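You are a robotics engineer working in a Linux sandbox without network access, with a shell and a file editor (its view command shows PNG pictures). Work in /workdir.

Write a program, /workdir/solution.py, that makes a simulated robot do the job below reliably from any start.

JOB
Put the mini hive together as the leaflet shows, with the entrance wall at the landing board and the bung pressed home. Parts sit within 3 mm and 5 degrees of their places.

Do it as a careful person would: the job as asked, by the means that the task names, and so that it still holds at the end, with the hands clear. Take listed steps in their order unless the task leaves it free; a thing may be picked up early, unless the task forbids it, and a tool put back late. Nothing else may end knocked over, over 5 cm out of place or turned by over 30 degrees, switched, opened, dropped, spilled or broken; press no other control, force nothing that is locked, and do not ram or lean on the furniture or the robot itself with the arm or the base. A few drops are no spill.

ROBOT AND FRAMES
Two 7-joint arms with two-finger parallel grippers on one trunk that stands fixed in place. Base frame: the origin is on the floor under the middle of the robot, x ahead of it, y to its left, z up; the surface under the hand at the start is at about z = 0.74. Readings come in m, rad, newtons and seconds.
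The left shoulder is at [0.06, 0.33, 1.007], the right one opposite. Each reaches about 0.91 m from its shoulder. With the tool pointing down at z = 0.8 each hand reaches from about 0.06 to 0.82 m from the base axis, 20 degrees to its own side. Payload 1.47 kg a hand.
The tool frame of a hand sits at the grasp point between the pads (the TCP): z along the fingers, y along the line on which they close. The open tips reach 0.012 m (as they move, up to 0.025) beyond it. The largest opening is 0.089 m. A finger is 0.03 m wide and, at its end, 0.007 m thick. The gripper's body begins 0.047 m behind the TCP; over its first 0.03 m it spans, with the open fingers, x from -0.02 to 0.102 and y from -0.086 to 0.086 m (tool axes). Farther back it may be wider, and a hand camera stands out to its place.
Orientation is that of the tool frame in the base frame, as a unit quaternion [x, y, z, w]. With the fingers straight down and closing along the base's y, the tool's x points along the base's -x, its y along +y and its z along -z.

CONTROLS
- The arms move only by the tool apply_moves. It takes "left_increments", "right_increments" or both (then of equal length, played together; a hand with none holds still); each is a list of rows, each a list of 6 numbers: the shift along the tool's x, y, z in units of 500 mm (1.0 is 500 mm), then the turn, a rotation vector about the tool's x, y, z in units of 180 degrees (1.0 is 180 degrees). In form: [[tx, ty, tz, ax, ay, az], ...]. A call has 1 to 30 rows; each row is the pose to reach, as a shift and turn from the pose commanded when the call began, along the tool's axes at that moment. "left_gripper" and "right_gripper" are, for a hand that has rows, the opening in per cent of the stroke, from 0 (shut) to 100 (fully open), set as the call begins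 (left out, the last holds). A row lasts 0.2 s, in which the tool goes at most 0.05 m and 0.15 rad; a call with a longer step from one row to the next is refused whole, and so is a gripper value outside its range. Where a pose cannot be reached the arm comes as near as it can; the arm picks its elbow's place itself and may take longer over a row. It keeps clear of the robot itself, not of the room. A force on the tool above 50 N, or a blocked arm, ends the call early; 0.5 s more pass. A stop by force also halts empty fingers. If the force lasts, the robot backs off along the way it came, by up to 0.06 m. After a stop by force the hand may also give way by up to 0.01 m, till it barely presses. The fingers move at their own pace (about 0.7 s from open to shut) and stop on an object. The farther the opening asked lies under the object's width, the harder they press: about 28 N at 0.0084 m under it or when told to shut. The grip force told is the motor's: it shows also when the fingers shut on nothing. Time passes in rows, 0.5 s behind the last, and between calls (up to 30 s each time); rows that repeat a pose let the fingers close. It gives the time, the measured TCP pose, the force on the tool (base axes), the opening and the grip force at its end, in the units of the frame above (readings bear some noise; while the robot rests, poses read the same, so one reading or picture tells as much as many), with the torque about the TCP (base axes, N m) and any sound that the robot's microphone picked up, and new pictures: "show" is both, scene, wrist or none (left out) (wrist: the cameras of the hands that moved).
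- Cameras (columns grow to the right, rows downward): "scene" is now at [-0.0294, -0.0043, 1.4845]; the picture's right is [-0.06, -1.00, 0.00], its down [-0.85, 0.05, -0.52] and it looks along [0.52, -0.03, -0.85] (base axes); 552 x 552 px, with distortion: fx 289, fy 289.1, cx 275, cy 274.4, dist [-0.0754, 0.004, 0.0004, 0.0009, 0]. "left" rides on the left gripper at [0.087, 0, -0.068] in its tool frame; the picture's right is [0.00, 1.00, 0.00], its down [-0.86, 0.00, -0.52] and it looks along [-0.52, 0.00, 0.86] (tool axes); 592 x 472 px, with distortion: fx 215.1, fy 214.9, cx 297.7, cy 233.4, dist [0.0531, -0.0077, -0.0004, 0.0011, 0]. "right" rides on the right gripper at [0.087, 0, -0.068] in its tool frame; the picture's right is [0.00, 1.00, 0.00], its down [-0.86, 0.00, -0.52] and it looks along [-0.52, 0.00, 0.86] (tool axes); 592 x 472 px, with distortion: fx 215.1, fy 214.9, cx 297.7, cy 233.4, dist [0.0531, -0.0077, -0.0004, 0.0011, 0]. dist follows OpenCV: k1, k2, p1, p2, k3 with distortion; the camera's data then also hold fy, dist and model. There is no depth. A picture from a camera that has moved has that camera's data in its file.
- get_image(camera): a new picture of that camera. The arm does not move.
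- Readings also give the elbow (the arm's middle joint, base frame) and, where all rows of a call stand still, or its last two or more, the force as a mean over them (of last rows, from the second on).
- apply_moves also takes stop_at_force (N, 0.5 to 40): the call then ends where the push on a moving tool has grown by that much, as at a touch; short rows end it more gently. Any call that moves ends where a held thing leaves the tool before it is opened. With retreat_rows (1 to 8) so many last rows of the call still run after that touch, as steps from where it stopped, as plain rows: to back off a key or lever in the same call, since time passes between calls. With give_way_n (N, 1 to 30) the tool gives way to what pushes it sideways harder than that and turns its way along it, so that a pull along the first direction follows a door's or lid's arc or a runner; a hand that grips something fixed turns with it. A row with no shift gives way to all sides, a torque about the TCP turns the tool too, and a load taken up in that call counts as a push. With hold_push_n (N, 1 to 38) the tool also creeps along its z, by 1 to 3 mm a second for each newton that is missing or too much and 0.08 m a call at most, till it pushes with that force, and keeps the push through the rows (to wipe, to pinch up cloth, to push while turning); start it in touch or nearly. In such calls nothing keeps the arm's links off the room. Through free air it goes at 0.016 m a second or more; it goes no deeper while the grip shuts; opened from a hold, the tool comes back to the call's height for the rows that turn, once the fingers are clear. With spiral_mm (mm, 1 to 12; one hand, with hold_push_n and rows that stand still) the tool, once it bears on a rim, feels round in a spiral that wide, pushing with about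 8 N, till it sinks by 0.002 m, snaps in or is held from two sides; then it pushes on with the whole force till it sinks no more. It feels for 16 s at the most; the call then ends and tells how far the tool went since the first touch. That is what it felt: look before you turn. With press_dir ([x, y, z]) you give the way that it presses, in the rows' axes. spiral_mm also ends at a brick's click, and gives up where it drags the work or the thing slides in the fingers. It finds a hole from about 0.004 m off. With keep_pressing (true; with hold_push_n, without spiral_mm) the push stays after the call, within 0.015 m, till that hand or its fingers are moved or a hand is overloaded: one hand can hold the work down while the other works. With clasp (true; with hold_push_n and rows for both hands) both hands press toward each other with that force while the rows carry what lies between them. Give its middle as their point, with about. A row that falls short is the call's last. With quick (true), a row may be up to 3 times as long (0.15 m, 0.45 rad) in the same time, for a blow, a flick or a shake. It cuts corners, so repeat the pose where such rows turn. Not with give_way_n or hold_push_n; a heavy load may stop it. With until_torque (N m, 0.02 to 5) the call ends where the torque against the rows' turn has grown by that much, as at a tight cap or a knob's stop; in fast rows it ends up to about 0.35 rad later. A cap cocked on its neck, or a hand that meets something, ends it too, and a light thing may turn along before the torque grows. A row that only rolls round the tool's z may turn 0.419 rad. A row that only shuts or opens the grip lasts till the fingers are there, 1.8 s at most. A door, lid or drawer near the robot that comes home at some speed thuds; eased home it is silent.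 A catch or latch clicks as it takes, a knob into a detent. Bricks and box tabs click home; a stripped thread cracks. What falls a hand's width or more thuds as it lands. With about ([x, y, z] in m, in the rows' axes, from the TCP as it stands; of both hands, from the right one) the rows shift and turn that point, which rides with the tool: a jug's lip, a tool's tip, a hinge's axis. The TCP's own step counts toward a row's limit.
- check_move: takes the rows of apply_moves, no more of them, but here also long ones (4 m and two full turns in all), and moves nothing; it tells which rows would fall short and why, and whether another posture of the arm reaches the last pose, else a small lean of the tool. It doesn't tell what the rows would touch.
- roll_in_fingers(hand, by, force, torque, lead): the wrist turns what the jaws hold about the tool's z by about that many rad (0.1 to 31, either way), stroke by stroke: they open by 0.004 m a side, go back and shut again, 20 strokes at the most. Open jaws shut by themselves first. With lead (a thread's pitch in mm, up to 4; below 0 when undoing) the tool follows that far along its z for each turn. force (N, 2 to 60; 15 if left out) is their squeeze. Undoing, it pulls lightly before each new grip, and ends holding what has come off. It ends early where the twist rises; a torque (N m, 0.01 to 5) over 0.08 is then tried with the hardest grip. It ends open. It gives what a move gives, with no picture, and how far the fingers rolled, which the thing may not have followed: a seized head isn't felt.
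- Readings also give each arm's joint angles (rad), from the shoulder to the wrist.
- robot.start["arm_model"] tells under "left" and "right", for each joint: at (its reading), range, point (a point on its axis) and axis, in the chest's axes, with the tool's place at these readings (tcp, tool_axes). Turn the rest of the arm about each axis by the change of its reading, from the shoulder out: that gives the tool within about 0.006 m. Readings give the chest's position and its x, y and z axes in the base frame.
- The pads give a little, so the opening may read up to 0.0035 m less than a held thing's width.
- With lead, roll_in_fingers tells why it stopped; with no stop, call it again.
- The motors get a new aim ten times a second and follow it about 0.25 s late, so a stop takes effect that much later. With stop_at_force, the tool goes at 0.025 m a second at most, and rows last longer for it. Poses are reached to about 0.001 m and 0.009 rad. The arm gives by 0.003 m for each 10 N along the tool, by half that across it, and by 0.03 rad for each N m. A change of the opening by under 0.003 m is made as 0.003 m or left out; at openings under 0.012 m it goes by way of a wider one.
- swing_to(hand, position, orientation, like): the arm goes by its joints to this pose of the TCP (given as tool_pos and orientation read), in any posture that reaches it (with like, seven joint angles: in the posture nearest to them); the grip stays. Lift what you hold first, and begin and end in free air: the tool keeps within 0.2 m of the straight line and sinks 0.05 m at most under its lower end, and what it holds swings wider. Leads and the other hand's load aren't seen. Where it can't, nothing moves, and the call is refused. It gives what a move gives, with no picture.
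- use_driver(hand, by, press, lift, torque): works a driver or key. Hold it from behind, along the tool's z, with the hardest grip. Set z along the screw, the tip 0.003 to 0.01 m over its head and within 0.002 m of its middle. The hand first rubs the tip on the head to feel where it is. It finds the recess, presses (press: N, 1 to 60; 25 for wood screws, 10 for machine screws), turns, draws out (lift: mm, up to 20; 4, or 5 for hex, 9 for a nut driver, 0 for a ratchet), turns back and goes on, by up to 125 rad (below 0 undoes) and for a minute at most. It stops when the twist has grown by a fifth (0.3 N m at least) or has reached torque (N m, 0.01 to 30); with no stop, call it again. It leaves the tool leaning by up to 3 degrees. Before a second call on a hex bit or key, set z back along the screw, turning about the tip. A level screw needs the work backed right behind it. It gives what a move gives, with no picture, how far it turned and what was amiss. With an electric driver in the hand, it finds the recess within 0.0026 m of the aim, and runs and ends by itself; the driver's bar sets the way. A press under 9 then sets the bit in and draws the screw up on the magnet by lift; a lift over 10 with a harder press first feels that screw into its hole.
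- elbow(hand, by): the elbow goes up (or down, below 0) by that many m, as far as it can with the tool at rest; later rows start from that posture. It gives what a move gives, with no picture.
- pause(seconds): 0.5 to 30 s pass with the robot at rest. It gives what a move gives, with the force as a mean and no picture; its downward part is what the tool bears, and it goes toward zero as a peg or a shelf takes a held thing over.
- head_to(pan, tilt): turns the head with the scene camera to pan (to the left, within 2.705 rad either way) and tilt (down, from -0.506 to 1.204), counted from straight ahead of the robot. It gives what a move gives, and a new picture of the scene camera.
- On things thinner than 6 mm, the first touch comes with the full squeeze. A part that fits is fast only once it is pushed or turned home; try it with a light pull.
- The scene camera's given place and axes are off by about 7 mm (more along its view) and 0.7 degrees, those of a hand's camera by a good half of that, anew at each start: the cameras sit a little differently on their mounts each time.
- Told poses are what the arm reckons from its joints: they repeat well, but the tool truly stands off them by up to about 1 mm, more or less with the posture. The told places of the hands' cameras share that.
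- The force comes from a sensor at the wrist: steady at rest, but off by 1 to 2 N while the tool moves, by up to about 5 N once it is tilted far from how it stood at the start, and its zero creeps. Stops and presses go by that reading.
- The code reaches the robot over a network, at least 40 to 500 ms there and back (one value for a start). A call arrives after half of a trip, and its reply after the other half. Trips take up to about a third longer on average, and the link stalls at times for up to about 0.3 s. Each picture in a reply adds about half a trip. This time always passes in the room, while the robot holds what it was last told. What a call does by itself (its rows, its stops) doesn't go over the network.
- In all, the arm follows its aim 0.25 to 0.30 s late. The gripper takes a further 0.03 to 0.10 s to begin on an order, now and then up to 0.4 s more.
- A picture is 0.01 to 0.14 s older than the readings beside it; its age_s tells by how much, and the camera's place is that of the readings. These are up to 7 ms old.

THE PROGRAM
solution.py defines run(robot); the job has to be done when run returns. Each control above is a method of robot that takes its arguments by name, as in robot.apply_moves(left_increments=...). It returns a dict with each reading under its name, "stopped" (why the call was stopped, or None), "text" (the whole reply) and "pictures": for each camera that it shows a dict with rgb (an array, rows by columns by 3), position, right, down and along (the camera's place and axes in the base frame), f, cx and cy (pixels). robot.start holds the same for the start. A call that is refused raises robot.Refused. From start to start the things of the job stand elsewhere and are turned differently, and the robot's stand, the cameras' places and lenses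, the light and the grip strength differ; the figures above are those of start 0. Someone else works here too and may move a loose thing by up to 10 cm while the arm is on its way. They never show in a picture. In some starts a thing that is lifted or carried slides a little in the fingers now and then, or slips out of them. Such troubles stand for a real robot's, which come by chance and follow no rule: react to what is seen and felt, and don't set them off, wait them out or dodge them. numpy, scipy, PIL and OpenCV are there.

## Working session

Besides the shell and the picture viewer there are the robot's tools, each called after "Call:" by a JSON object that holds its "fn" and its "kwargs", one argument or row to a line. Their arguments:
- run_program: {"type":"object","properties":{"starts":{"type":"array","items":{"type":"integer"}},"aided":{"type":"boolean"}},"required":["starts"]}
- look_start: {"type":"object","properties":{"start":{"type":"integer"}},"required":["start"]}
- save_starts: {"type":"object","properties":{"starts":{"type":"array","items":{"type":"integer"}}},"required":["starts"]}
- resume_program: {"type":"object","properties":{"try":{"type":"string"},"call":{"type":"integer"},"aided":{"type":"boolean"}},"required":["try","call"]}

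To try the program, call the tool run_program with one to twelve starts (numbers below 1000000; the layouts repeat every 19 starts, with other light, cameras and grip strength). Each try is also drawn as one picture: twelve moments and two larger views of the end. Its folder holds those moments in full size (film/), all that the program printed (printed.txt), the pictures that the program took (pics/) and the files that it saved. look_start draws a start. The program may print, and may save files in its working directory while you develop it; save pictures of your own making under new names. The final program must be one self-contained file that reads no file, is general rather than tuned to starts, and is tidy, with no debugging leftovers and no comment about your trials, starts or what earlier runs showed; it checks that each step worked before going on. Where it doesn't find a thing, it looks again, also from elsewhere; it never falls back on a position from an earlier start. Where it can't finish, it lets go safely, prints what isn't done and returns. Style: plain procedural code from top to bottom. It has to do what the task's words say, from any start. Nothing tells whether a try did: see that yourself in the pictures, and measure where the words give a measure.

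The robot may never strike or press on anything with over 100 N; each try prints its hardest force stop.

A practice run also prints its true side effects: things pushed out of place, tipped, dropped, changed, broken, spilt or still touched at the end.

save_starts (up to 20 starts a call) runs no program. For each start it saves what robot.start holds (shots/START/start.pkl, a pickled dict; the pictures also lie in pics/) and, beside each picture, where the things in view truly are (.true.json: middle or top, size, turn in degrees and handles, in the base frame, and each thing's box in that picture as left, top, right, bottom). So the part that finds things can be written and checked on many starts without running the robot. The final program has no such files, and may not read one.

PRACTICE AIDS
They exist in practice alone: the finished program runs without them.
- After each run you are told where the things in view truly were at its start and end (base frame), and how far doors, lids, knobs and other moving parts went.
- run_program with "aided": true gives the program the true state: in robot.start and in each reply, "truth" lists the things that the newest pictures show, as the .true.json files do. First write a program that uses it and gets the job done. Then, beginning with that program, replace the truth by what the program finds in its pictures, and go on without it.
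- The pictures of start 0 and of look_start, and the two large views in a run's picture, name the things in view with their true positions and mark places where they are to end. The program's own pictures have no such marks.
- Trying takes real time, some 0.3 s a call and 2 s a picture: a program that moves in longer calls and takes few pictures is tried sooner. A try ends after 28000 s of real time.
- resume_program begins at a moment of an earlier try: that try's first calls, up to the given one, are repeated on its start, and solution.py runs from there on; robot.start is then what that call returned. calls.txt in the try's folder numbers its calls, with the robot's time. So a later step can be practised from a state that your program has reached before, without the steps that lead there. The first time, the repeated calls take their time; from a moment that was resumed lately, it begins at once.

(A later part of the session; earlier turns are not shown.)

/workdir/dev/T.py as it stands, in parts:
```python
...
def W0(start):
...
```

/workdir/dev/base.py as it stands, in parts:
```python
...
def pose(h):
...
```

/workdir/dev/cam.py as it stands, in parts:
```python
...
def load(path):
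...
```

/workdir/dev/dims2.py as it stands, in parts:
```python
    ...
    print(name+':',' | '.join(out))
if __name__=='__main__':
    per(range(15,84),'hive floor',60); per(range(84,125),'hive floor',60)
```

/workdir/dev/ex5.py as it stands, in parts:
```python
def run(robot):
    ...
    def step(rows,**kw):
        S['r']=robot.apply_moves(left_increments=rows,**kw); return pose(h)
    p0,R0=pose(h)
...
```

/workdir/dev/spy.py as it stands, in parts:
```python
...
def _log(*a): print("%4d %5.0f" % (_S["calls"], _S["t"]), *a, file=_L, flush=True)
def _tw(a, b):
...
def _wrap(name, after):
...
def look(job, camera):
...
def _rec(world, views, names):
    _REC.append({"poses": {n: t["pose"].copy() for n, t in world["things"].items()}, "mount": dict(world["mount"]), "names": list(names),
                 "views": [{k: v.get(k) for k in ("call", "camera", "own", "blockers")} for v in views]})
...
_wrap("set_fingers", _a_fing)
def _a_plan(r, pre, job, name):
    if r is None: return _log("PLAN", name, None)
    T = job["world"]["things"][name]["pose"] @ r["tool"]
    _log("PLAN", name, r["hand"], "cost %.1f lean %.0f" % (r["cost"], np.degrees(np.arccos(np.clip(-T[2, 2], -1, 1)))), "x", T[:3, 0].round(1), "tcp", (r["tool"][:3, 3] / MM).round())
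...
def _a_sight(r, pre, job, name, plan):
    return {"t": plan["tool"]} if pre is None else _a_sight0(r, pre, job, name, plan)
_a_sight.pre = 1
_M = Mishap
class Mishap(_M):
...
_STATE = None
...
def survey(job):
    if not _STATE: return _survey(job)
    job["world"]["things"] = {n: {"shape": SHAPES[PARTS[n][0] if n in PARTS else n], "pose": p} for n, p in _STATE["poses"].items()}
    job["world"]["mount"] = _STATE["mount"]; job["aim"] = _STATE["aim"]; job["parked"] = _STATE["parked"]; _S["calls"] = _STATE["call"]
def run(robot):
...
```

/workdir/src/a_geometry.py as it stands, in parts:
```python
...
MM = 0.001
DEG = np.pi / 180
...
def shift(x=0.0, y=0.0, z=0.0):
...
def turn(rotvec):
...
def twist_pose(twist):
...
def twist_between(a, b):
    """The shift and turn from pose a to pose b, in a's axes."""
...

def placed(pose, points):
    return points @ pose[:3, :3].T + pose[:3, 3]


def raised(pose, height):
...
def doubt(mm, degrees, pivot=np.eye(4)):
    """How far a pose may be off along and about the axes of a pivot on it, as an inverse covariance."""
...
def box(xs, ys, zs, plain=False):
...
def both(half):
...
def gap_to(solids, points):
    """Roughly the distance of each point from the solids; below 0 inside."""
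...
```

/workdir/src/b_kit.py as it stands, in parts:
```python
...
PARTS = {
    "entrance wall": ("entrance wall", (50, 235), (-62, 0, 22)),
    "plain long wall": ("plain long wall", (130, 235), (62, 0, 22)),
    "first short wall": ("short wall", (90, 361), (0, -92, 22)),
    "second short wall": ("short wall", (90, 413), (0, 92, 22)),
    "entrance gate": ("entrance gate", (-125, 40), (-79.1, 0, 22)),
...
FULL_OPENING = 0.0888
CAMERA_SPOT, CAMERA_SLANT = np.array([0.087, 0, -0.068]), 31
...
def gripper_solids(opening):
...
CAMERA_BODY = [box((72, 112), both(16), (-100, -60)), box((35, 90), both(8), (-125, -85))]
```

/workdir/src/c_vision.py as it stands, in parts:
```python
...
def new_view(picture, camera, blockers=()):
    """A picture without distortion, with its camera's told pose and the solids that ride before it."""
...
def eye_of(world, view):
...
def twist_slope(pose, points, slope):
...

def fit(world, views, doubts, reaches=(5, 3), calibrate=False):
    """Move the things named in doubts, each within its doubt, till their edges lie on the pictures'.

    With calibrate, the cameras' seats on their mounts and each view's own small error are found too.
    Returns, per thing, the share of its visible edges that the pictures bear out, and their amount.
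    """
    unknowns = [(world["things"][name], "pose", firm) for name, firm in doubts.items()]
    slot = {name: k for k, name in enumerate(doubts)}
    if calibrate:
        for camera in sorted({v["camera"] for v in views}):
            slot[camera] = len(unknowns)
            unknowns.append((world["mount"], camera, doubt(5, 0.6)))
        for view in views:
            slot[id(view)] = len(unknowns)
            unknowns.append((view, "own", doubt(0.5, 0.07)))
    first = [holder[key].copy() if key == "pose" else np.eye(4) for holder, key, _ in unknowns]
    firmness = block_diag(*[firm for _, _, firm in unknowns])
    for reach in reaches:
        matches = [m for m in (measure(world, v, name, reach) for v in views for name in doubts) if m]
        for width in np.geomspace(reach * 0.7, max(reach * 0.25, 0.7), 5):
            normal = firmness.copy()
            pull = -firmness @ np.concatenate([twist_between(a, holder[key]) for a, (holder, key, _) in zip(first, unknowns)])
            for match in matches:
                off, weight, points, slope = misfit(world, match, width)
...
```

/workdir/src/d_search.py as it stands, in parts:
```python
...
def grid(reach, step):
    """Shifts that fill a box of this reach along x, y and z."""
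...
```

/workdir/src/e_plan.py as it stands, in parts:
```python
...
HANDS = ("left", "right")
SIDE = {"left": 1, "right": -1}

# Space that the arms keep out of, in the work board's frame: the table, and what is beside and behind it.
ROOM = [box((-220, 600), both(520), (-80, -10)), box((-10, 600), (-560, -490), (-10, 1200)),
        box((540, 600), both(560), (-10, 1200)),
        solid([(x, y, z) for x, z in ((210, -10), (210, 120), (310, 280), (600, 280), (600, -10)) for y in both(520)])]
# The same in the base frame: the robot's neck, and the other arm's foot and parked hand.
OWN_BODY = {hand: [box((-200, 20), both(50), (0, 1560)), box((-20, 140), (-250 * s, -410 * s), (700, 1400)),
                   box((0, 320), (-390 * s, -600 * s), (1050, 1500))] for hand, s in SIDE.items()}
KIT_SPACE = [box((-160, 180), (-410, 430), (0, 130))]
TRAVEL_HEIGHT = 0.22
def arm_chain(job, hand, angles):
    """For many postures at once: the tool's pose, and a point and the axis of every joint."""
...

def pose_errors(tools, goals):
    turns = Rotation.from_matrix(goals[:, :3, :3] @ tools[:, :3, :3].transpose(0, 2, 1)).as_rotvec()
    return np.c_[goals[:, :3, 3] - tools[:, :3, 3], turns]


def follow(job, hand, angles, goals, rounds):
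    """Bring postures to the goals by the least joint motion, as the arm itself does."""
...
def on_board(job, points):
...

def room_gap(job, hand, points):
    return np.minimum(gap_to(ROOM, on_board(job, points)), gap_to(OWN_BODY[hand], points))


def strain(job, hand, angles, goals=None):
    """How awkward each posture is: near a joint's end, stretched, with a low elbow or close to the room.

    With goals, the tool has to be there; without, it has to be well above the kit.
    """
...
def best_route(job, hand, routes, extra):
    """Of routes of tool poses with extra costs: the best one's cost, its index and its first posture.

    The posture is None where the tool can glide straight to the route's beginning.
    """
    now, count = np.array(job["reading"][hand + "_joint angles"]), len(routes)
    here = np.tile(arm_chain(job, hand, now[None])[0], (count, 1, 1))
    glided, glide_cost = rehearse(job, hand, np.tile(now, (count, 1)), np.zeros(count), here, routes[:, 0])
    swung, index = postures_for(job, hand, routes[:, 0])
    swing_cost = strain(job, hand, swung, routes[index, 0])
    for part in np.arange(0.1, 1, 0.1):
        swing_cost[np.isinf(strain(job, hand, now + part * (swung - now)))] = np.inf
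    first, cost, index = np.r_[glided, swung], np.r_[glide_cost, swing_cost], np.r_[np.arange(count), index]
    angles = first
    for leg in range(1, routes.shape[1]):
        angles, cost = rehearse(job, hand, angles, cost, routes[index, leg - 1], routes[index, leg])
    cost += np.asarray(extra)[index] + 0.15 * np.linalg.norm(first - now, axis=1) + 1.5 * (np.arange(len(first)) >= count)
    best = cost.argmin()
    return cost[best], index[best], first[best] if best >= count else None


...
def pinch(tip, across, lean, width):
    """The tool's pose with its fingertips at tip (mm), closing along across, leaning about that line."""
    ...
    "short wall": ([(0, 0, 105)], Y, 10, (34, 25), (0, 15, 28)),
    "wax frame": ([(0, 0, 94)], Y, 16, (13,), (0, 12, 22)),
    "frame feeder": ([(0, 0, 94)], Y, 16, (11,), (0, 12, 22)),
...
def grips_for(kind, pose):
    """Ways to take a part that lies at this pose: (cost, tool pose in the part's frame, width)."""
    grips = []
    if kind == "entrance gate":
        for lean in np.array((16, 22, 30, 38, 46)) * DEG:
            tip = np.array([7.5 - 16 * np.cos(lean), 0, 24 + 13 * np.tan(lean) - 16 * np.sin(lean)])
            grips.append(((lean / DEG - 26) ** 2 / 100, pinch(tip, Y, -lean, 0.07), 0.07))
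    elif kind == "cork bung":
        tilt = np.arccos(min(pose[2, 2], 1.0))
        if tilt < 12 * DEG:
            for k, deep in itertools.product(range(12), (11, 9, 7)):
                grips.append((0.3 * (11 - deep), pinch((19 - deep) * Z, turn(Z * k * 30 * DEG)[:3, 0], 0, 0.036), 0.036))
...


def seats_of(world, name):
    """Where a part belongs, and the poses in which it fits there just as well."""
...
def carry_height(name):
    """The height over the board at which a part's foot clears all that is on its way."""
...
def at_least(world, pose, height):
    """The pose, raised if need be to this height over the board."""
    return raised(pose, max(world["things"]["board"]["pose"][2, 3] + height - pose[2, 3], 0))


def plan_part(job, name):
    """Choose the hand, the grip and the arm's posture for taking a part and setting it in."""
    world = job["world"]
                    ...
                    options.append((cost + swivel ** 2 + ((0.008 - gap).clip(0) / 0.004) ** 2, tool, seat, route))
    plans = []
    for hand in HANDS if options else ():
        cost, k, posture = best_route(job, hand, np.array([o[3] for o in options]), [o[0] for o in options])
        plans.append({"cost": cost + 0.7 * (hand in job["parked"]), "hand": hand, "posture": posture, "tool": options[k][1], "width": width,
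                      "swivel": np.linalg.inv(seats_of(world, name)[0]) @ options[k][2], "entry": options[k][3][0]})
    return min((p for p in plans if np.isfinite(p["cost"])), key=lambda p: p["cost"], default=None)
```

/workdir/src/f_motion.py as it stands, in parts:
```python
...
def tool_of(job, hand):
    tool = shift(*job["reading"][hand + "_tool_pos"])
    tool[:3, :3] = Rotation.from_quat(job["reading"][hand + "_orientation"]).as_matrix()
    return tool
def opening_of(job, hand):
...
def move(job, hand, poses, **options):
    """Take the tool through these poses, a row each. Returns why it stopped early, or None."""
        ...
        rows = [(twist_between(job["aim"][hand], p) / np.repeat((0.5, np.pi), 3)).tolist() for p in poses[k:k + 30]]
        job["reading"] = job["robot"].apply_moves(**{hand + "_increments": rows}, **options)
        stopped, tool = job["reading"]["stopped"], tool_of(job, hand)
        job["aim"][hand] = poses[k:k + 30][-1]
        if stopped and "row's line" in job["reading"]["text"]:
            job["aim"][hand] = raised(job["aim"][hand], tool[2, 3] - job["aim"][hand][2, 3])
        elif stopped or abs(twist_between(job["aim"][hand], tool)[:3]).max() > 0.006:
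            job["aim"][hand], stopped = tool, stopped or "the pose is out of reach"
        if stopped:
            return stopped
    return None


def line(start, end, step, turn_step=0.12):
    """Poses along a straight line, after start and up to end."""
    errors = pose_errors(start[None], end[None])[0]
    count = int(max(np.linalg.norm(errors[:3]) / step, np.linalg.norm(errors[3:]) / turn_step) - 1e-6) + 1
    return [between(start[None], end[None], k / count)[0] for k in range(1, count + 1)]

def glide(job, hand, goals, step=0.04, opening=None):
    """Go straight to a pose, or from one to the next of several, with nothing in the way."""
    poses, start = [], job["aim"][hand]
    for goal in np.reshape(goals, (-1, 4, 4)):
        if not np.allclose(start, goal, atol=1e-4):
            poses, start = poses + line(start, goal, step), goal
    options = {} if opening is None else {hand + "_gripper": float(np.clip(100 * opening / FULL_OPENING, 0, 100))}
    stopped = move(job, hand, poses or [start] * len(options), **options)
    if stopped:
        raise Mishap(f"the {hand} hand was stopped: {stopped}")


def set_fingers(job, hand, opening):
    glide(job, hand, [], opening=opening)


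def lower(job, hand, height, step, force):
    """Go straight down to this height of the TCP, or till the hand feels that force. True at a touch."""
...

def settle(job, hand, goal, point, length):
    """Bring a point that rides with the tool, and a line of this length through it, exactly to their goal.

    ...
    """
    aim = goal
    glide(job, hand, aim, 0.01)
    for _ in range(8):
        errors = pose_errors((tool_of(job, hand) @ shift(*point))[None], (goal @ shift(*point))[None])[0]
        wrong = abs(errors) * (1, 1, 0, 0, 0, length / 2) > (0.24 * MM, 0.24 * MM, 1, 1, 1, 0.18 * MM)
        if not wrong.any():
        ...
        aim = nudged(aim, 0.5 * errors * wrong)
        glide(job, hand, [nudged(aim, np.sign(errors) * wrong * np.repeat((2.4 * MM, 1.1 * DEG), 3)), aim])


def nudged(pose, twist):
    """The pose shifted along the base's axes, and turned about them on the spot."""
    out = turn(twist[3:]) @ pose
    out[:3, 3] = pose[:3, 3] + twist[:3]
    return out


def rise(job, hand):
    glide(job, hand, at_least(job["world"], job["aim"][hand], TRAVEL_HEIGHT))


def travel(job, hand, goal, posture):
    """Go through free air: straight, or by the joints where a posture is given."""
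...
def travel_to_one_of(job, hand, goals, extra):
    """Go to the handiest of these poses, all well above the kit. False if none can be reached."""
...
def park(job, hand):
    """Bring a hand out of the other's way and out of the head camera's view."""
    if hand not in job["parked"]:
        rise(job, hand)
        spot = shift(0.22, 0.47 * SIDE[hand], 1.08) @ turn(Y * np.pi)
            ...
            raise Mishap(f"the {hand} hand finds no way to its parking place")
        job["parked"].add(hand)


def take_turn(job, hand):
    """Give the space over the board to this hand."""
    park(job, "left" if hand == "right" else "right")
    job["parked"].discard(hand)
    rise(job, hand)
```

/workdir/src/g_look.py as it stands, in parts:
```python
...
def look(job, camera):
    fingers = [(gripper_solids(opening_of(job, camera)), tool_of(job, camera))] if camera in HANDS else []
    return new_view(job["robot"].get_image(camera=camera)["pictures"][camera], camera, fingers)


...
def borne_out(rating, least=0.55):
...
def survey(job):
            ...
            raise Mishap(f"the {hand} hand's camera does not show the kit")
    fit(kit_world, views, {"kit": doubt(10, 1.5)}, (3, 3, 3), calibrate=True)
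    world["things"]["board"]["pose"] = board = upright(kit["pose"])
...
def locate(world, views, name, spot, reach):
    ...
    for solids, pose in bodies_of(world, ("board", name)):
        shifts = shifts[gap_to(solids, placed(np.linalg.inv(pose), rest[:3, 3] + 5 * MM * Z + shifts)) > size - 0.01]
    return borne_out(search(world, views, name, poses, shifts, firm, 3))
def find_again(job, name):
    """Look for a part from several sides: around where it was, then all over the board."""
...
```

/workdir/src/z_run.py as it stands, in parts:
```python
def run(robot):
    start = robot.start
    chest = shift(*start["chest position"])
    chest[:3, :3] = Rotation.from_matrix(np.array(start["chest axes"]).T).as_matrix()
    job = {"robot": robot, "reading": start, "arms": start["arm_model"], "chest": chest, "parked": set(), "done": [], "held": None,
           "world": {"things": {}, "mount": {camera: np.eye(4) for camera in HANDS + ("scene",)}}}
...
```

```bash
cd /workdir; python3 - <<'E'
def sub(path, pairs):
    s=open(path).read()
    for a,b in pairs:
        assert s.count(a)==1,(path,a[:60],s.count(a))
        s=s.replace(a,b)
    open(path,'w').write(s)

sub('src/c_vision.py',[
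('''def fit(world, views, doubts, reaches=(5, 3), calibrate=False):
    """Move the things named in doubts, each within its doubt, till their edges lie on the pictures'.

    With calibrate, the cameras' seats on their mounts and each view's own small error are found too.
''','''def fit(world, views, doubts, reaches=(5, 3), mounts=(), drifts=()):
    """Move the things named in doubts, each within its doubt, till their edges lie on the pictures'.

    The seats of the cameras named in mounts are found too, and the own error of each (view, doubt) in drifts.
'''),
('''    if calibrate:
        for camera in sorted({v["camera"] for v in views}):
            slot[camera] = len(unknowns)
            unknowns.append((world["mount"], camera, doubt(5, 0.6)))
        for view in views:
            slot[id(view)] = len(unknowns)
            unknowns.append((view, "own", doubt(0.5, 0.07)))
''','''    for camera in mounts:
        slot[camera] = len(unknowns)
        unknowns.append((world["mount"], camera, doubt(5, 0.6)))
    for view, firm in drifts:
        slot[id(view)] = len(unknowns)
        unknowns.append((view, "own", firm))
'''),
('''                if calibrate:
                    rows += [-twist_slope(eye_of(world, match["view"]), points, slope)] * 2
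                    slots += [slot[match["view"]["camera"]], slot[id(match["view"])]]
''','''                for key in (match["view"]["camera"], id(match["view"])):
                    if key in slot:
                        rows.append(-twist_slope(eye_of(world, match["view"]), points, slope))
                        slots.append(slot[key])
'''),
])

sub('src/e_plan.py',[
('''SIDE = {"left": 1, "right": -1}
''','''SIDE = {"left": 1, "right": -1}
OTHER = {"left": "right", "right": "left"}
'''),
('''# The same in the base frame: the robot's neck, and the other arm's foot and parked hand.
OWN_BODY = {hand: [box((-200, 20), both(50), (0, 1560)), box((-20, 140), (-250 * s, -410 * s), (700, 1400)),
                   box((0, 320), (-390 * s, -600 * s), (1050, 1500))] for hand, s in SIDE.items()}
''','''# The same in the base frame: the robot's neck and the other arm's foot.
OWN_BODY = {hand: [box((-200, 20), both(50), (0, 1560)), box((-20, 140), (-250 * s, -410 * s), (700, 1100))]
            for hand, s in SIDE.items()}
'''),
('''def room_gap(job, hand, points):
    return np.minimum(gap_to(ROOM, on_board(job, points)), gap_to(OWN_BODY[hand], points))
''','''def room_gap(job, hand, points):
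    """How far each point is from the room, the trunk and the other arm."""
    tool, joints, _ = (v[0] for v in arm_chain(job, OTHER[hand], np.array([job["reading"][OTHER[hand] + "_joint angles"]])))
    bones = [joints[0], joints[3], joints[5], placed(tool, -0.1 * Z), placed(tool, CAMERA_SPOT), placed(tool, -0.03 * Z)]
    arm = np.concatenate([np.linspace(a, b, 6) for a, b in zip(bones, bones[1:])])
    to_arm = np.linalg.norm(points[..., None, :] - arm, axis=-1).min(-1) - 0.07
    return np.min([gap_to(ROOM, on_board(job, points)), gap_to(OWN_BODY[hand], points), to_arm], axis=0)
'''),
('''"wax frame": ([(0, 0, 94)], Y, 16, (13,), (0, 12, 22)),''','''"wax frame": ([(0, 0, 94)], Y, 16, (22, 15), (0, 12, 22)),'''),
('''def plan_part(job, name):
    """Choose the hand, the grip and the arm's posture for taking a part and setting it in."""''',
'''def plan_part(job, name, hand):
    """Choose the grip and the arm's posture for taking a part and setting it in. None if there is no way."""'''),
('''    plans = []
    for hand in HANDS if options else ():
        cost, k, posture = best_route(job, hand, np.array([o[3] for o in options]), [o[0] for o in options])
        plans.append({"cost": cost + 0.7 * (hand in job["parked"]), "hand": hand, "posture": posture, "tool": options[k][1], "width": width,
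                      "swivel": np.linalg.inv(seats_of(world, name)[0]) @ options[k][2], "entry": options[k][3][0]})
    return min((p for p in plans if np.isfinite(p["cost"])), key=lambda p: p["cost"], default=None)
''','''    if not options:
        return None
    cost, k, posture = best_route(job, hand, np.array([o[3] for o in options]), [o[0] for o in options])
    _, tool, seat, route = options[k]
    plan = {"cost": cost, "hand": hand, "posture": posture, "entry": route[0], "tool": tool, "width": width,
            "swivel": np.linalg.inv(seats_of(world, name)[0]) @ seat}
    return plan if np.isfinite(cost) else None
'''),
])

sub('src/f_motion.py',[
('''        stopped, tool = job["reading"]["stopped"], tool_of(job, hand)
        job["aim"][hand] = poses[k:k + 30][-1]
        if stopped and "row's line" in job["reading"]["text"]:
            job["aim"][hand] = raised(job["aim"][hand], tool[2, 3] - job["aim"][hand][2, 3])
        elif stopped or abs(twist_between(job["aim"][hand], tool)[:3]).max() > 0.006:
            job["aim"][hand], stopped = tool, stopped or "the pose is out of reach"
        if stopped:
            return stopped
    return None
''','''        job["snapped"] |= "snap" in job["reading"]["text"]
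        # Rows count from the commanded pose, which is not told: it is the last row, unless the tool stands clearly off that.
        last = poses[k:k + 30][-1]
        errors = error_between(last, tool_of(job, hand))
        job["aim"][hand] = nudged(last, errors * (abs(errors) > np.repeat((0.8 * MM, 0.45 * DEG), 3)))
        if job["reading"]["stopped"]:
            return job["reading"]["stopped"]
    return None
'''),
('''    errors = pose_errors(start[None], end[None])[0]
    count''','''    errors = error_between(start, end)
    count'''),
('''def glide(job, hand, goals, step=0.04, opening=None):
    """Go straight to a pose, or from one to the next of several, with nothing in the way."""
    poses, start = [], job["aim"][hand]
    for goal in np.reshape(goals, (-1, 4, 4)):
        if not np.allclose(start, goal, atol=1e-4):
            poses, start = poses + line(start, goal, step), goal
    options = {} if opening is None else {hand + "_gripper": float(np.clip(100 * opening / FULL_OPENING, 0, 100))}
    stopped = move(job, hand, poses or [start] * len(options), **options)
    if stopped:
        raise Mishap(f"the {hand} hand was stopped: {stopped}")


def set_fingers(job, hand, opening):
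    glide(job, hand, [], opening=opening)
''','''def glide(job, hand, goal, step=0.04, opening=None, via=None):
    """Go straight to a pose, or by way of another, with nothing in the way."""
    start = job["aim"][hand]
    poses = line(start, goal, step) if via is None else line(start, via, step) + line(via, goal, step)
    stopped = move(job, hand, poses, **({} if opening is None else fingers_to(hand, opening)))
    if not stopped and apart(job["aim"][hand], goal, 1.6, 0.8):
        stopped = move(job, hand, line(job["aim"][hand], goal, step))
    if stopped or apart(job["aim"][hand], goal, 7, 3):
        raise Mishap(f"the {hand} hand did not get where it should: {stopped or 'out of reach'}")


def fingers_to(hand, opening):
    return {hand + "_gripper": float(np.clip(100 * opening / FULL_OPENING, 0, 100))}


def set_fingers(job, hand, opening):
    move(job, hand, [job["aim"][hand]], **fingers_to(hand, opening))
'''),
('''    aim = goal
    glide(job, hand, aim, 0.01)
    for _ in range(8):
        errors = pose_errors((tool_of(job, hand) @ shift(*point))[None], (goal @ shift(*point))[None])[0]
''','''    aim = goal
    for _ in range(8):
        errors = error_between(tool_of(job, hand) @ shift(*point), goal @ shift(*point))
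'''),
('''        glide(job, hand, [nudged(aim, np.sign(errors) * wrong * np.repeat((2.4 * MM, 1.1 * DEG), 3)), aim])


def nudged(pose, twist):
    """The pose shifted along the base's axes, and turned about them on the spot."""
    out = turn(twist[3:]) @ pose
    out[:3, 3] = pose[:3, 3] + twist[:3]
    return out


def rise(job, hand):
    glide(job, hand, at_least(job["world"], job["aim"][hand], TRAVEL_HEIGHT))
''','''        glide(job, hand, aim, via=nudged(aim, np.sign(errors) * wrong * np.repeat((2.4 * MM, 1.1 * DEG), 3)))


def rise(job, hand):
    above = at_least(job["world"], job["aim"][hand], TRAVEL_HEIGHT)
    if apart(job["aim"][hand], above, 3, 1):
        glide(job, hand, above)
'''),
('''    if hand not in job["parked"]:
        rise(job, hand)''','''    if job["post"][hand] != "parked":
        rise(job, hand)'''),
('''        job["parked"].add(hand)


def take_turn(job, hand):
    """Give the space over the board to this hand."""
    park(job, "left" if hand == "right" else "right")
    job["parked"].discard(hand)
    rise(job, hand)
''','''        job["post"][hand] = "parked"


def watch(job, hand):
    """Post a hand where its camera sees the hive and the space over it from the side, or else park it."""
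    if job["post"][hand] != "watching":
        rise(job, hand)
        hive, side, goals, extra = job["world"]["things"]["hive floor"]["pose"], SIDE[hand], [], []
        for bearing, distance, (lean, spin) in itertools.product((42, 52, 62), (0.35, 0.39), ((20, 50), (30, 45), (40, 55), (50, 30))):
            goals.append(hive @ turn(-Z * side * bearing * DEG) @ shift(x=-distance, z=0.3) @ turn(Y * (180 - lean) * DEG)
                         @ turn(-Z * side * spin * DEG) @ shift(*-CAMERA_SPOT))
            extra.append(((bearing - 48) / 12) ** 2 + 30 * distance)
        if travel_to_one_of(job, hand, goals, extra):
            set_fingers(job, hand, 0)
            job["post"][hand] = "watching"
        else:
            park(job, hand)


def take_turn(job, hand, wait=park):
    """Give the space over the board to this hand."""
    wait(job, OTHER[hand])
    job["post"][hand] = "working"
    rise(job, hand)
'''),
])

sub('src/a_geometry.py',[
('''def placed(pose, points):''','''def pose_errors(starts, ends):
    """The shifts and turns from many poses to as many others, along and about the base's axes."""
    turns = Rotation.from_matrix(ends[:, :3, :3] @ starts[:, :3, :3].transpose(0, 2, 1)).as_rotvec()
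    return np.c_[ends[:, :3, 3] - starts[:, :3, 3], turns]


def error_between(a, b):
    return pose_errors(a[None], b[None])[0]


def apart(a, b, mm, degrees):
    errors = error_between(a, b)
    return np.linalg.norm(errors[:3]) > mm * MM or np.linalg.norm(errors[3:]) > degrees * DEG


def nudged(pose, errors):
    """The pose shifted along the base's axes, and turned about them on the spot."""
    out = turn(errors[3:]) @ pose
    out[:3, 3] = pose[:3, 3] + errors[:3]
    return out


def placed(pose, points):''')])
sub('src/e_plan.py',[('''def pose_errors(tools, goals):
    turns = Rotation.from_matrix(goals[:, :3, :3] @ tools[:, :3, :3].transpose(0, 2, 1)).as_rotvec()
    return np.c_[goals[:, :3, 3] - tools[:, :3, 3], turns]


''','')])

sub('src/g_look.py',[
('''    fingers = [(gripper_solids(opening_of(job, camera)), tool_of(job, camera))] if camera in HANDS else []
    return new_view(job["robot"].get_image(camera=camera)["pictures"][camera], camera, fingers)
''','''    hands = [(gripper_solids(opening_of(job, hand)) + CAMERA_BODY * (hand != camera), tool_of(job, hand)) for hand in HANDS]
    return new_view(job["robot"].get_image(camera=camera)["pictures"][camera], camera, hands)
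'''),
('''fit(kit_world, views, {"kit": doubt(10, 1.5)}, (3, 3, 3), calibrate=True)''','''fit(kit_world, views, {"kit": doubt(10, 1.5)}, (3, 3, 3), HANDS, [(view, doubt(0.5, 0.07)) for view in views])'''),
('''> size - 0.01]''','''> max(size - 0.01, 0.015)]'''),
])
E
cat > src/h_build.py <<'E'
# ---------------------------------------------------------------- building

# kind: how high over its seat a part meets its guides, how low it has to be to count as in them and
# the play it has there along x and y (mm), and by how much it may sag or swivel in the grip (degrees)
FITS = {
    "entrance wall": (105, 3, (0.6, 0.8), 0.15),
    "plain long wall": (105, 3, (0.6, 0.8), 0.15),
    "short wall": (105, 3, (0.8, 0.6), 0.15),
    "entrance gate": (19, 12, (0.5, 0.8), 0.25),
    "wax frame": (15, 3, (1.0, 1.5), 0.3),
    "frame feeder": (15, 3, (1.0, 1.5), 0.3),
    "crown board": (0, 3, (2.0, 2.0), 1.0),
    "cork bung": (6, 8, (0.8, 0.8), 2.0),
    "hive roof": (21, 5, (1.5, 1.5), 0.6),
}
# Where to try, in units of that play, when a part meets the rim of its guides.
TRIALS = ((0, 0), (0, 0), (1.2, 0), (-1.2, 0), (0, 1.2), (0, -1.2), (1.2, 1.2), (-1.2, -1.2), (1.2, -1.2), (-1.2, 1.2),
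          (2.4, 0), (-2.4, 0), (0, 2.4), (0, -2.4))


def still_there(job, name, views):
    """Refine a lying part's pose from these pictures; fails if it is not where it was."""
    world, part = job["world"], job["world"]["things"][name]
    before = part["pose"]
    firm = doubt(2, (5, 5, 1), shift(z=0.01)) if name == "cork bung" else doubt((3, 3, 0.7), (0.1, 0.1, 1.5))
    if not borne_out(fit(world, views, {name: firm})[name]):
        part["pose"] = before
        raise Mishap(f"the {name} is not where it was")


def holds(job, plan):
    return -0.005 < opening_of(job, plan["hand"]) - plan["width"] < 0.003 and job["reading"][plan["hand"] + "_grasp_force"] > 5


def check_grip(job, name, plan):
    if not holds(job, plan):
        raise Mishap(f"the {name} is not between the fingers")


def take(job, name, plan):
    """Grip a part and lift it."""
    world, hand, part = job["world"], plan["hand"], job["world"]["things"][name]
    travel(job, hand, plan["entry"], plan["posture"])
    if opening_of(job, hand) < 0.08:
        set_fingers(job, hand, FULL_OPENING)
    still_there(job, name, [look(job, hand)])
    glide(job, hand, raised(part["pose"] @ plan["tool"], 0.045), opening=min(plan["width"] + 0.014, 0.086))
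    still_there(job, name, [look(job, hand)])
    goal = part["pose"] @ plan["tool"]
    glide(job, hand, raised(goal, 0.045))
    if lower(job, hand, goal[2, 3], 0.005, 6):
        raise Mishap(f"the fingers met something beside the {name}")
    # The pads centre and square a flat part, but leave it as it lies within their plane.
    keep = (1, 0, 1, 0, 1, name == "entrance gate")
    plan["tool"] = plan["tool"] @ twist_pose(twist_between(goal, tool_of(job, hand)) * keep)
    plan["origin"] = part["pose"]
    set_fingers(job, hand, 0)
    check_grip(job, name, plan)
    glide(job, hand, raised(goal, 0.02), 0.007)
    glide(job, hand, raised(goal, at_least(world, part["pose"], carry_height(name))[2, 3] - part["pose"][2, 3]), 0.03)


def view_hive(job, name, hand):
    """Pictures from the working hand and the watching one. The hive is put where they show it."""
    things, base = job["world"]["things"], "crown board" if name in ("cork bung", "hive roof") else "hive floor"
    views = [look(job, hand)] + [look(job, OTHER[hand])] * (job["post"][OTHER[hand]] == "watching")
    before = things[base]["pose"]
    rating = fit(job["world"], views[:1], {base: doubt((1.5, 1.5, 1), (0.08, 0.08, 0.5))})[base]
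    change = things[base]["pose"] @ np.linalg.inv(before) if borne_out(rating) and rating[1] > 40 else np.eye(4)
    things[base]["pose"] = before
    for member in ["hive floor"] + job["done"]:
        things[member]["pose"] = change @ things[member]["pose"]
    for view in views[1:]:
        fit(job["world"], [view], {"hive floor": doubt(0.01, 0.002)}, (3, 2), drifts=[(view, doubt(1, 0.15))])
    return views


def sight(job, name, plan):
    """Find where the hive stands and how the held part sits. Returns the tool's pose on the part."""
    world, hand, part = job["world"], plan["hand"], job["world"]["things"][name]
    check_grip(job, name, plan)
    tool, sag = tool_of(job, hand), FITS[PARTS[name][0]][3]
    part["pose"] = gripped = tool @ np.linalg.inv(plan["tool"])
    views = view_hive(job, name, hand)
    slid = [tool @ turn(Y * a * DEG) @ np.linalg.inv(plan["tool"]) for a in range(-24, 25, 2)]
    shifts = grid((0.018, 0, 0.018), 0.0015) @ tool[:3, :3].T
    if_slid = search(world, views, name, slid, shifts, doubt((2, 0.4, 2), (sag, 1, sag), plan["tool"]), count=3)
    slid_pose, part["pose"] = part["pose"], gripped
    as_gripped = fit(world, views, {name: doubt(0.4, sag, plan["tool"])})[name]
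    if borne_out(if_slid) and if_slid[0] > as_gripped[0] + 0.08:
        plan["tool"], part["pose"] = np.linalg.inv(slid_pose) @ tool, slid_pose
    return np.linalg.inv(part["pose"]) @ tool


def seat_of(job, name, plan):
    return seats_of(job["world"], name)[0] @ plan["swivel"]


def sink(job, hand, bottom, mouth):
    """Lower the held part by feel, slowly where it may meet something. Returns the height that is left."""
    touched = lower(job, hand, bottom + mouth - 0.006, 0.001, 3.5)
    if not touched or tool_of(job, hand)[2, 3] < bottom + mouth - 0.004:
        for _ in range(3):
            if job["aim"][hand][2, 3] > bottom + 0.012:
                lower(job, hand, bottom + 0.005, 0.004, 9)
            elif tool_of(job, hand)[2, 3] > bottom + 0.0015:
                lower(job, hand, bottom - 0.004, 0.001, 6)
    return tool_of(job, hand)[2, 3] - bottom


def set_in(job, name, plan):
    """Carry the held part to the hive and lower it into its seat."""
    world, hand = job["world"], plan["hand"]
    mouth, caught, play, _ = FITS[PARTS[name][0]]
    mouth, size = mouth * MM, world["things"][name]["shape"]["high"]
    stand_off = shift(x=-0.015 if name == "entrance gate" else 0)
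    glide(job, hand, at_least(world, seat_of(job, name, plan) @ stand_off, carry_height(name)) @ plan["tool"], 0.03)
    grip = sight(job, name, plan)
    glide(job, hand, at_least(world, seat_of(job, name, plan), carry_height(name)) @ grip)
    for trial in TRIALS:
        hover = (seat_of(job, name, plan) @ grip)[2, 3] + mouth + 0.006
        if job["aim"][hand][2, 3] > hover:
            lower(job, hand, hover, 0.005, 5)
        else:
            glide(job, hand, raised(job["aim"][hand], hover - job["aim"][hand][2, 3]), 0.008)
        grip = sight(job, name, plan)
        goal = seat_of(job, name, plan) @ shift(*np.multiply(trial, play) * MM) @ grip
        glide(job, hand, raised(goal, mouth + 0.005), 0.01)
        settle(job, hand, raised(goal, mouth + 0.005), np.linalg.inv(grip)[:3, 3], 2 * size[:2].max(), 0.4 * min(play))
        if sink(job, hand, goal[2, 3], mouth) < caught * MM:
            return
    raise Mishap(f"the {name} does not go in")


def let_go(job, plan):
    hand = plan["hand"]
    set_fingers(job, hand, plan["width"] + 0.0045)
    glide(job, hand, raised(job["aim"][hand], 0.045), 0.01)
    set_fingers(job, hand, FULL_OPENING)


def put_back(job, name, plan):
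    """Set a held part down where it was taken, by feel."""
    world, hand = job["world"], plan["hand"]
    if "origin" in plan and holds(job, plan):
        goal = plan["origin"] @ plan["tool"]
        above = at_least(world, plan["origin"], carry_height(name)) @ plan["tool"]
        if np.linalg.norm((goal - job["aim"][hand])[:2, 3]) > 0.01:
            glide(job, hand, above, 0.02, via=raised(job["aim"][hand], above[2, 3] - job["aim"][hand][2, 3]))
        for x, y in TRIALS[1:6]:
            lower(job, hand, goal[2, 3] - 0.002, 0.004, 5)
            if tool_of(job, hand)[2, 3] < goal[2, 3] + 0.004:
                break
            glide(job, hand, shift(x * MM, y * MM, tool_of(job, hand)[2, 3] + 0.005 - goal[2, 3]) @ goal)
        else:
            lower(job, hand, goal[2, 3] - 0.002, 0.004, 5)
        world["things"][name]["pose"] = plan["origin"]
    let_go(job, plan)


def is_home(job, name, plan):
    """Whether the part is seen to sit in its seat."""
    world = job["world"]
    world["things"][name]["pose"] = seat_of(job, name, plan)
    rating = fit(world, view_hive(job, name, plan["hand"]), {name: doubt(1.5, 0.7)})[name]
    return borne_out(rating) and not apart(seat_of(job, name, plan), world["things"][name]["pose"], 2.5, 3)


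def press_bung(job, hand):
    """Press the bung home with the shut fingertips."""
    world = job["world"]
    top = seats_of(world, "cork bung")[0] @ shift(z=0.019)
    tips = [top @ pinch(0 * Z, turn(Z * k * 30 * DEG)[:3, 0], 0, 0) for k in range(12)]
    glide(job, hand, at_least(world, job["aim"][hand], TRAVEL_HEIGHT), opening=0)
    if not travel_to_one_of(job, hand, [at_least(world, tip, TRAVEL_HEIGHT) for tip in tips], np.zeros(12)):
        raise Mishap("the bung is out of reach")
    lower(job, hand, tips[0][2, 3] + 0.012, 0.005, 6) or lower(job, hand, tips[0][2, 3] - 0.003, 0.002, 6)
    move(job, hand, [job["aim"][hand]] * 20, hold_push_n=38)
    glide(job, hand, raised(job["aim"][hand], 0.05), 0.01)
    set_fingers(job, hand, FULL_OPENING)


def make_plan(job, name):
    """Plan with the hand on the part's side and the other one watching; failing that, in any way."""
    things = job["world"]["things"]
    near = "left" if twist_between(things["hive floor"]["pose"], things[name]["pose"])[1] > 0 else "right"
    for hand, wait in ((near, watch), (near, park), (OTHER[near], park)):
        take_turn(job, hand, wait)
        plan = plan_part(job, name, hand)
        if plan:
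            return plan
    raise Mishap(f"the {name} is out of reach")


def install(job, name):
    for _ in range(4):
        plan = make_plan(job, name)
        try:
            take(job, name, plan)
            set_in(job, name, plan)
        except Mishap:
            put_back(job, name, plan)
            find_again(job, name)
            continue
        let_go(job, plan)
        if name == "cork bung":
            press_bung(job, plan["hand"])
        home = is_home(job, name, plan)
        rise(job, plan["hand"])
        return home
    raise Mishap(f"the {name} could not be put in")


E
python3 - <<'E'
def sub(path, pairs):
    s=open(path).read()
    for a,b in pairs:
        assert s.count(a)==1,(path,a[:60],s.count(a))
        s=s.replace(a,b)
    open(path,'w').write(s)
sub('/workdir/src/h_build.py',[('''    views = [look(job, hand)] + [look(job, OTHER[hand])] * (job["post"][OTHER[hand]] == "watching")
''','''    views = [look(job, camera) for camera in (hand, OTHER[hand]) if job["post"][camera] != "parked"]
''')])
sub('/workdir/src/f_motion.py',[('def settle(job, hand, goal, point, length):','def settle(job, hand, goal, point, length, mm):'),
('''through it, exactly to their goal.''','''through it, within mm of their goal.'''),
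('''> (0.24 * MM, 0.24 * MM, 1, 1, 1, 0.18 * MM)''','''> np.array((1, 1, 1, 1, 1, 0.75)) * mm * MM''')])
sub('/workdir/src/z_run.py',[('"parked": set(), "done": [], "held": None,','"post": dict.fromkeys(HANDS), "done": [], "snapped": False,')])
sub('/workdir/dev/spy.py',[('job["parked"] = _STATE["parked"]','job["post"] = _STATE["post"]'),
('def _a_plan(r, pre, job, name):','def _a_plan(r, pre, job, name, hand):'),
('''_log("PLAN", name, None)''','''_log("PLAN", name, hand, None)'''),
('''"names": list(names),''','''"names": list(names), "truth": _S["truth"], "plan": _S.get("plan"),'''),
('''    return {"t": plan["tool"]} if pre is None''','''    if pre is None: _S["plan"] = {"grip": plan["tool"].copy(), "tool": tool_of(job, plan["hand"])}
    return {"t": plan["tool"]} if pre is None'''),
('''_M = Mishap''','''def _a_watch(r, pre, job, hand):
    if _S.get("w") != (hand, job["post"][hand]): _log("WATCH", hand, job["post"][hand], _tw(job["world"]["things"]["hive floor"]["pose"], job["aim"][hand] @ shift(*CAMERA_SPOT)), np.round(job["reading"][hand + "_joint angles"], 1))
    _S["w"] = (hand, job["post"][hand])
_wrap("watch", _a_watch)
_M = Mishap'''),
('''    return r
def search(''','''        for v, _ in k.get("drifts", ()): _log("   own", _tw(np.eye(4), v["own"]))
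    return r
def search('''),
])
E
cd dev; cat > plantest.py <<'E'
from T import *
import sys
class Fake:
    def __init__(s,job): s.job=job
    def upd(s,h,q):
        j=s.job; T=arm_chain(j,h,q)[0][0]; r=dict(j['reading']); r[h+'_joint angles']=q[0]; r[h+'_tool_pos']=T[:3,3]; r[h+'_orientation']=Rotation.from_matrix(T[:3,:3]).as_quat(); r['stopped']=None; r['text']=''; return r
    def apply_moves(s,**k):
        h='left' if 'left_increments' in k else 'right'; q=np.array(s.job['reading'][h+'_joint angles'])[None]; T0=arm_chain(s.job,h,q)[0][0]
        for row in k[h+'_increments']: q=follow(s.job,h,q,(T0@twist_pose(np.array(row)*np.repeat((0.5,np.pi),3)))[None],6)
        return s.upd(h,q)
    def swing_to(s,hand,position,orientation,like): s.job['swings']+=1; return s.upd(hand,np.array([like]))
def mkjob(s):
    st=pickle.load(open(f'/workdir/shots/{s}/start.pkl','rb'))
    job={'arms':st['arm_model'],'chest':shift(*st['chest position']),'reading':st,'world':W0(s),'post':dict.fromkeys(HANDS),'snapped':False,'swings':0}
    job['robot']=Fake(job); job['aim']={h:tool_of(job,h) for h in HANDS}; return job
if __name__=='__main__':
  for s in map(int,sys.argv[1:]):
    job=mkjob(s); w=job['world']; t=w['truth']['cork bung']
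    if t['tilt']>0: w['things']['cork bung']['pose']=shift(*t['centre'])@turn(-Y*t['tilt']*DEG)@shift(z=-0.0095)
    out='%2d %s '%(s,w['things']['board']['pose'][:2,3]); t0=time.time()
    take_turn(job,'left')
    for n in PARTS:
        job['swings']=0
        try: p=make_plan(job,n)
        except Mishap as m: out+=' NONE'; p=None
        if p:
            T=w['things'][n]['pose']@p['tool']; h=p['hand']
            seat=seats_of(w,n)[0]@p['swivel']; travel(job,h,p['entry'],p['posture']); glide(job,h,at_least(w,seat@p['tool'],0.22))
            out+=' %s%s%.0f/%.0f%s'%(h[0].upper(),'' if job['post'][OTHER[h]]=='watching' else '!',p['cost'],np.degrees(np.arccos(-T[2,2].clip(-1,1))),'s'*job['swings'])
        w['things'][n]['pose']=seats_of(w,n)[0]
    print(out,'%.0fs'%(time.time()-t0),flush=True)
E
(OMP_NUM_THREADS=1 python3 plantest.py 0 1 2 4 5 7 8 9 > /tmp/p1.txt 2>&1 &  OMP_NUM_THREADS=1 python3 plantest.py 10 11 12 14 16 18 > /tmp/p2.txt 2>&1; wait); cat /tmp/p1.txt /tmp/p2.txt
```

```text
 0 [ 0.42 -0.05]  L0/0 L0/0 L1/0 L0/0 L2/22 L4/0 L4/12s L3/12 L3/12 L4/0 R2/12 L!6/14s R0/0s 18s
 1 [ 0.42 -0.2 ]  L1/0 L2/24 L6/34 L0/0 L3/22s L3/0 NONE NONE NONE NONE NONE NONE NONE 17s
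 2 [ 0.47 -0.05]  L1/12 L1/12 L2/12 L1/0 L2/22 L5/0s L2/0 L2/0 L3/0 L4/12 R1/0 R2/0 R0/0 14s
 4 [ 0.57 -0.15]  L2/24 L11/43 L11/51s L1/12 L1/22 NONE NONE NONE NONE NONE NONE NONE NONE 16s
 5 [ 0.57 -0.1 ]  L1/12 L7/43 L5/34 L1/12 L1/22 L4/24 L3/12 L4/24 L4/24 L7/34 R1/0 R2/0 R1/0 17s
 7 [ 0.52 -0.2 ]  L2/24 L7/43 L15/51s L1/12 L1/22 L4/12 L4/24 L5/34 L7/34 L10/51 R2/0 R3/0 R0/0 17s
 8 [ 0.47 -0.15]  L0/0 L2/24 L4/34 L0/0 L1/22 NONE NONE NONE NONE NONE NONE NONE NONE 19s
 9 [ 0.47 -0.2 ]  L1/12 L3/34 L9/43 L1/12 L1/22 NONE NONE NONE NONE NONE NONE NONE NONE 18s
10 [ 0.57 -0.2 ]  L3/34 L17/58 R!4/34 L2/24 L1/30 NONE NONE NONE NONE NONE NONE NONE NONE 17s
11 [ 0.52 -0.1 ]  L0/0 L3/34 L5/24s L0/0 L1/22 NONE NONE NONE NONE NONE NONE NONE NONE 22s
12 [ 0.47 -0.2 ]  L1/12 L3/34 L9/43 L1/12 L1/22 NONE NONE NONE NONE NONE NONE NONE NONE 18s
14 [ 0.62 -0.1 ]  L2/24 L23/58s L8/43 L2/12 L3/22s L6/24s L4/24 L5/34 L6/34 L8/43 NONE NONE NONE 12s
16 [ 0.52 -0.15]  L1/12 L5/34 L7/34 L1/12 L3/22s L4/12 L3/12 L4/24 L4/24 L7/34 R1/0 R5/0 R0/0 20s
18 [ 0.57 -0.1 ]  L1/12s L7/43 L6/34 L1/12 L3/22s L3/12 NONE NONE NONE NONE NONE NONE NONE 20s
```

```bash
cd /workdir/dev; cat > p2.py <<'E'
from plantest import *
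for s in map(int,sys.argv[1:]):
    job=mkjob(s); w=job['world']; take_turn(job,'left')
    for n in PARTS:
        try: p=make_plan(job,n)
        except Mishap as m:
            print(s,n,m,job['post'])
            for h in HANDS:
                q=np.array(job['reading'][h+'_joint angles']); print('  ',h,q,job['aim'][h][:3,3],strain(job,h,q[None]))
                tools,pts,_=arm_chain(job,h,q[None]); print('     ',pts[0,[3,5]].ravel(),room_gap(job,h,pts[0,[3,5]]))
            break
        h=p['hand']; seat=seats_of(w,n)[0]@p['swivel']; travel(job,h,p['entry'],p['posture']); glide(job,h,at_least(w,seat@p['tool'],0.22)); w['things'][n]['pose']=seats_of(w,n)[0]
        if n=='entrance wall': print(s,'watch',job['reading']['right_joint angles'],arm_chain(job,'right',np.array([job['reading']['right_joint angles']]))[1][0,[3,5]].ravel(),job['aim']['right'][:3,3])
E
(OMP_NUM_THREADS=1 python3 p2.py 1 4 > /tmp/p1.txt 2>&1 &  OMP_NUM_THREADS=1 python3 p2.py 8 14 > /tmp/p2.txt 2>&1; wait); cat /tmp/p1.txt /tmp/p2.txt
```

```text
1 watch [ 1.05 -1.55 -0.94  2.37 -0.9   1.67 -2.74] [-0.05 -0.6   1.04  0.26 -0.55  1.21] [ 0.37 -0.46  1.01]
1 second wax frame the left hand finds no way to its parking place {'left': 'working', 'right': 'parked'}
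   left [ 0.68  0.6   0.23  1.21 -0.13  1.34 -5.39] [ 0.49 -0.14  0.97] [inf]
      [ 0.21  0.19  1.22  0.44 -0.08  1.22] [0.19 0.3 ]
   right [ 0.23 -1.11 -0.45  2.39 -0.41  1.8  -0.87] [ 0.22 -0.47  1.08] [0.]
      [-0.17 -0.41  1.18  0.14 -0.46  1.33] [0.36 0.27]
4 watch [ 1.29 -1.18 -1.1   2.27 -0.9   1.3  -2.47] [ 0.03 -0.59  1.14  0.36 -0.48  1.21] [ 0.48 -0.38  1.01]
4 first wax frame the left hand finds no way to its parking place {'left': 'working', 'right': 'parked'}
   left [ 1.4   0.69 -0.79  1.37  0.23  0.97  3.85] [ 0.55 -0.15  0.97] [inf]
      [ 0.13  0.12  1.21  0.4  -0.1   1.18] [0.11 0.26]
   right [ 0.44 -1.21 -0.5   2.37 -0.5   1.89 -1.49] [ 0.22 -0.47  1.08] [0.]
      [-0.16 -0.46  1.15  0.14 -0.48  1.33] [0.41 0.41]
8 watch [ 1.27 -1.5  -0.98  2.33 -0.98  1.61 -2.58] [ 0.02 -0.62  1.06  0.31 -0.51  1.21] [ 0.42 -0.41  1.01]
8 first wax frame the left hand finds no way to its parking place {'left': 'working', 'right': 'parked'}
   left [ 0.91  0.34  0.1   1.67 -0.43  0.96  4.36] [ 0.45 -0.15  0.97] [inf]
      [ 0.15  0.21  1.27  0.33 -0.08  1.19] [0.16 0.19]
   right [ 0.75 -1.37 -0.53  2.34 -0.6   2.06 -2.04] [ 0.22 -0.47  1.08] [0.21]
      [-0.13 -0.54  1.11  0.15 -0.49  1.33] [0.38 0.31]
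14 watch [ 1.46 -0.96 -1.21  2.17 -0.82  1.14 -2.45] [ 0.08 -0.56  1.19  0.41 -0.43  1.21] [ 0.53 -0.33  1.01]
14 crown board the left hand finds no way to its parking place {'left': 'working', 'right': 'watching'}
   left [-1.75 -1.24  1.81  1.07  0.84  0.84  3.64] [ 0.67 -0.16  0.97] [inf]
      [ 0.16  0.06  1.09  0.46 -0.13  1.11] [0.14 0.15]
   right [ 1.46 -0.96 -1.21  2.17 -0.82  1.14 -2.45] [ 0.53 -0.33  1.01] [0.]
      [ 0.08 -0.56  1.19  0.41 -0.43  1.21] [0.45 0.2 ]
```

```bash
cd /workdir; python3 - <<'E'
p='src/e_plan.py'; s=open(p).read()
a="here = np.tile(arm_chain(job, hand, now[None])[0], (count, 1, 1))"; assert a in s
s=s.replace(a,'here = np.tile(job["aim"][hand], (count, 1, 1))'); open(p,'w').write(s)
E
cd dev; (OMP_NUM_THREADS=1 python3 plantest.py 0 1 2 4 5 7 8 9 > /tmp/p1.txt 2>&1 &  OMP_NUM_THREADS=1 python3 plantest.py 10 11 12 14 16 18 > /tmp/p2.txt 2>&1; wait); cat /tmp/p1.txt /tmp/p2.txt
```

```text
 0 [ 0.42 -0.05]  L0/0 L0/0 L1/0 L0/0 L2/22 L3/12 L3/12 L3/12 L3/12 L4/0 R2/12 L!6/14s R0/0s 17s
 1 [ 0.42 -0.2 ]  L1/0 L2/24 L6/34 L0/0 L3/22s L4/0 L3/12 L3/12 L6/24s L7/34 R3/0 R4/0 R0/0 18s
 2 [ 0.47 -0.05]  L1/12 L1/12 L2/12 L1/0 L2/22 L3/0 L2/0 L2/0 L3/0 L4/12 R1/0 R2/0 R0/0 17s
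 4 [ 0.57 -0.15]  L2/24 L11/43 L11/51s L1/12 L3/22s L5/24 L4/24 L5/24 L6/34 L9/43 R1/12 R2/0 R1/12 19s
 5 [ 0.57 -0.1 ]  L1/12 L7/43 L5/34 L1/12 L1/22 L3/12 L3/12 L4/24 L4/24 L6/34 R1/0 R2/0 R1/0 18s
 7 [ 0.52 -0.2 ]  L2/24 L7/43 L15/51s L1/12 L1/22 L4/12 L4/24 L5/34 L7/34 L10/51 R2/0 R3/0 R0/0 21s
 8 [ 0.47 -0.15]  L0/0 L2/24 L4/34 L0/0 L3/22s L3/0 L3/12 L3/12 L4/24 L5/24 R2/0 R2/0 R1/0 21s
 9 [ 0.47 -0.2 ]  L1/12 L3/34 L9/43 L1/12 L3/22s L4/12 L3/12 L4/24 L6/24 R!3/0 R1/0 NONE R1/0 20s
10 [ 0.57 -0.2 ]  L3/34 L17/58 R!4/34 L2/24 L3/30s L5/24 L5/34 L8/34 L10/51 L15/58s R1/0 R4/7 R1/0 18s
11 [ 0.52 -0.1 ]  L0/0 L3/34 L5/24s L0/0 L3/22s L3/0 L3/12 L2/12 L3/12 L5/24 R1/0 R2/0 R1/12 16s
12 [ 0.47 -0.2 ]  L1/12 L3/34 L9/43 L1/12 L3/22s L4/12 L3/12 L4/24 L7/24s L8/34 R2/0 R2/0 R0/0 19s
14 [ 0.62 -0.1 ]  L2/24 L23/58s L8/43 L2/12 L3/22s L5/24 L4/24 L5/34 L6/34 L8/43 R1/12 R4/0 R5/12 18s
16 [ 0.52 -0.15]  L1/12 L5/34 L7/34 L1/12 L3/22s L4/12 L3/12 L4/24 L4/24 L7/34 R1/0 R5/9 R1/0 18s
18 [ 0.57 -0.1 ]  L1/12s L7/43 L6/34 L1/12 L3/22s L4/12 L3/12 L4/24 L5/24 L7/34s R1/0 R2/0 R0/0 22s
```

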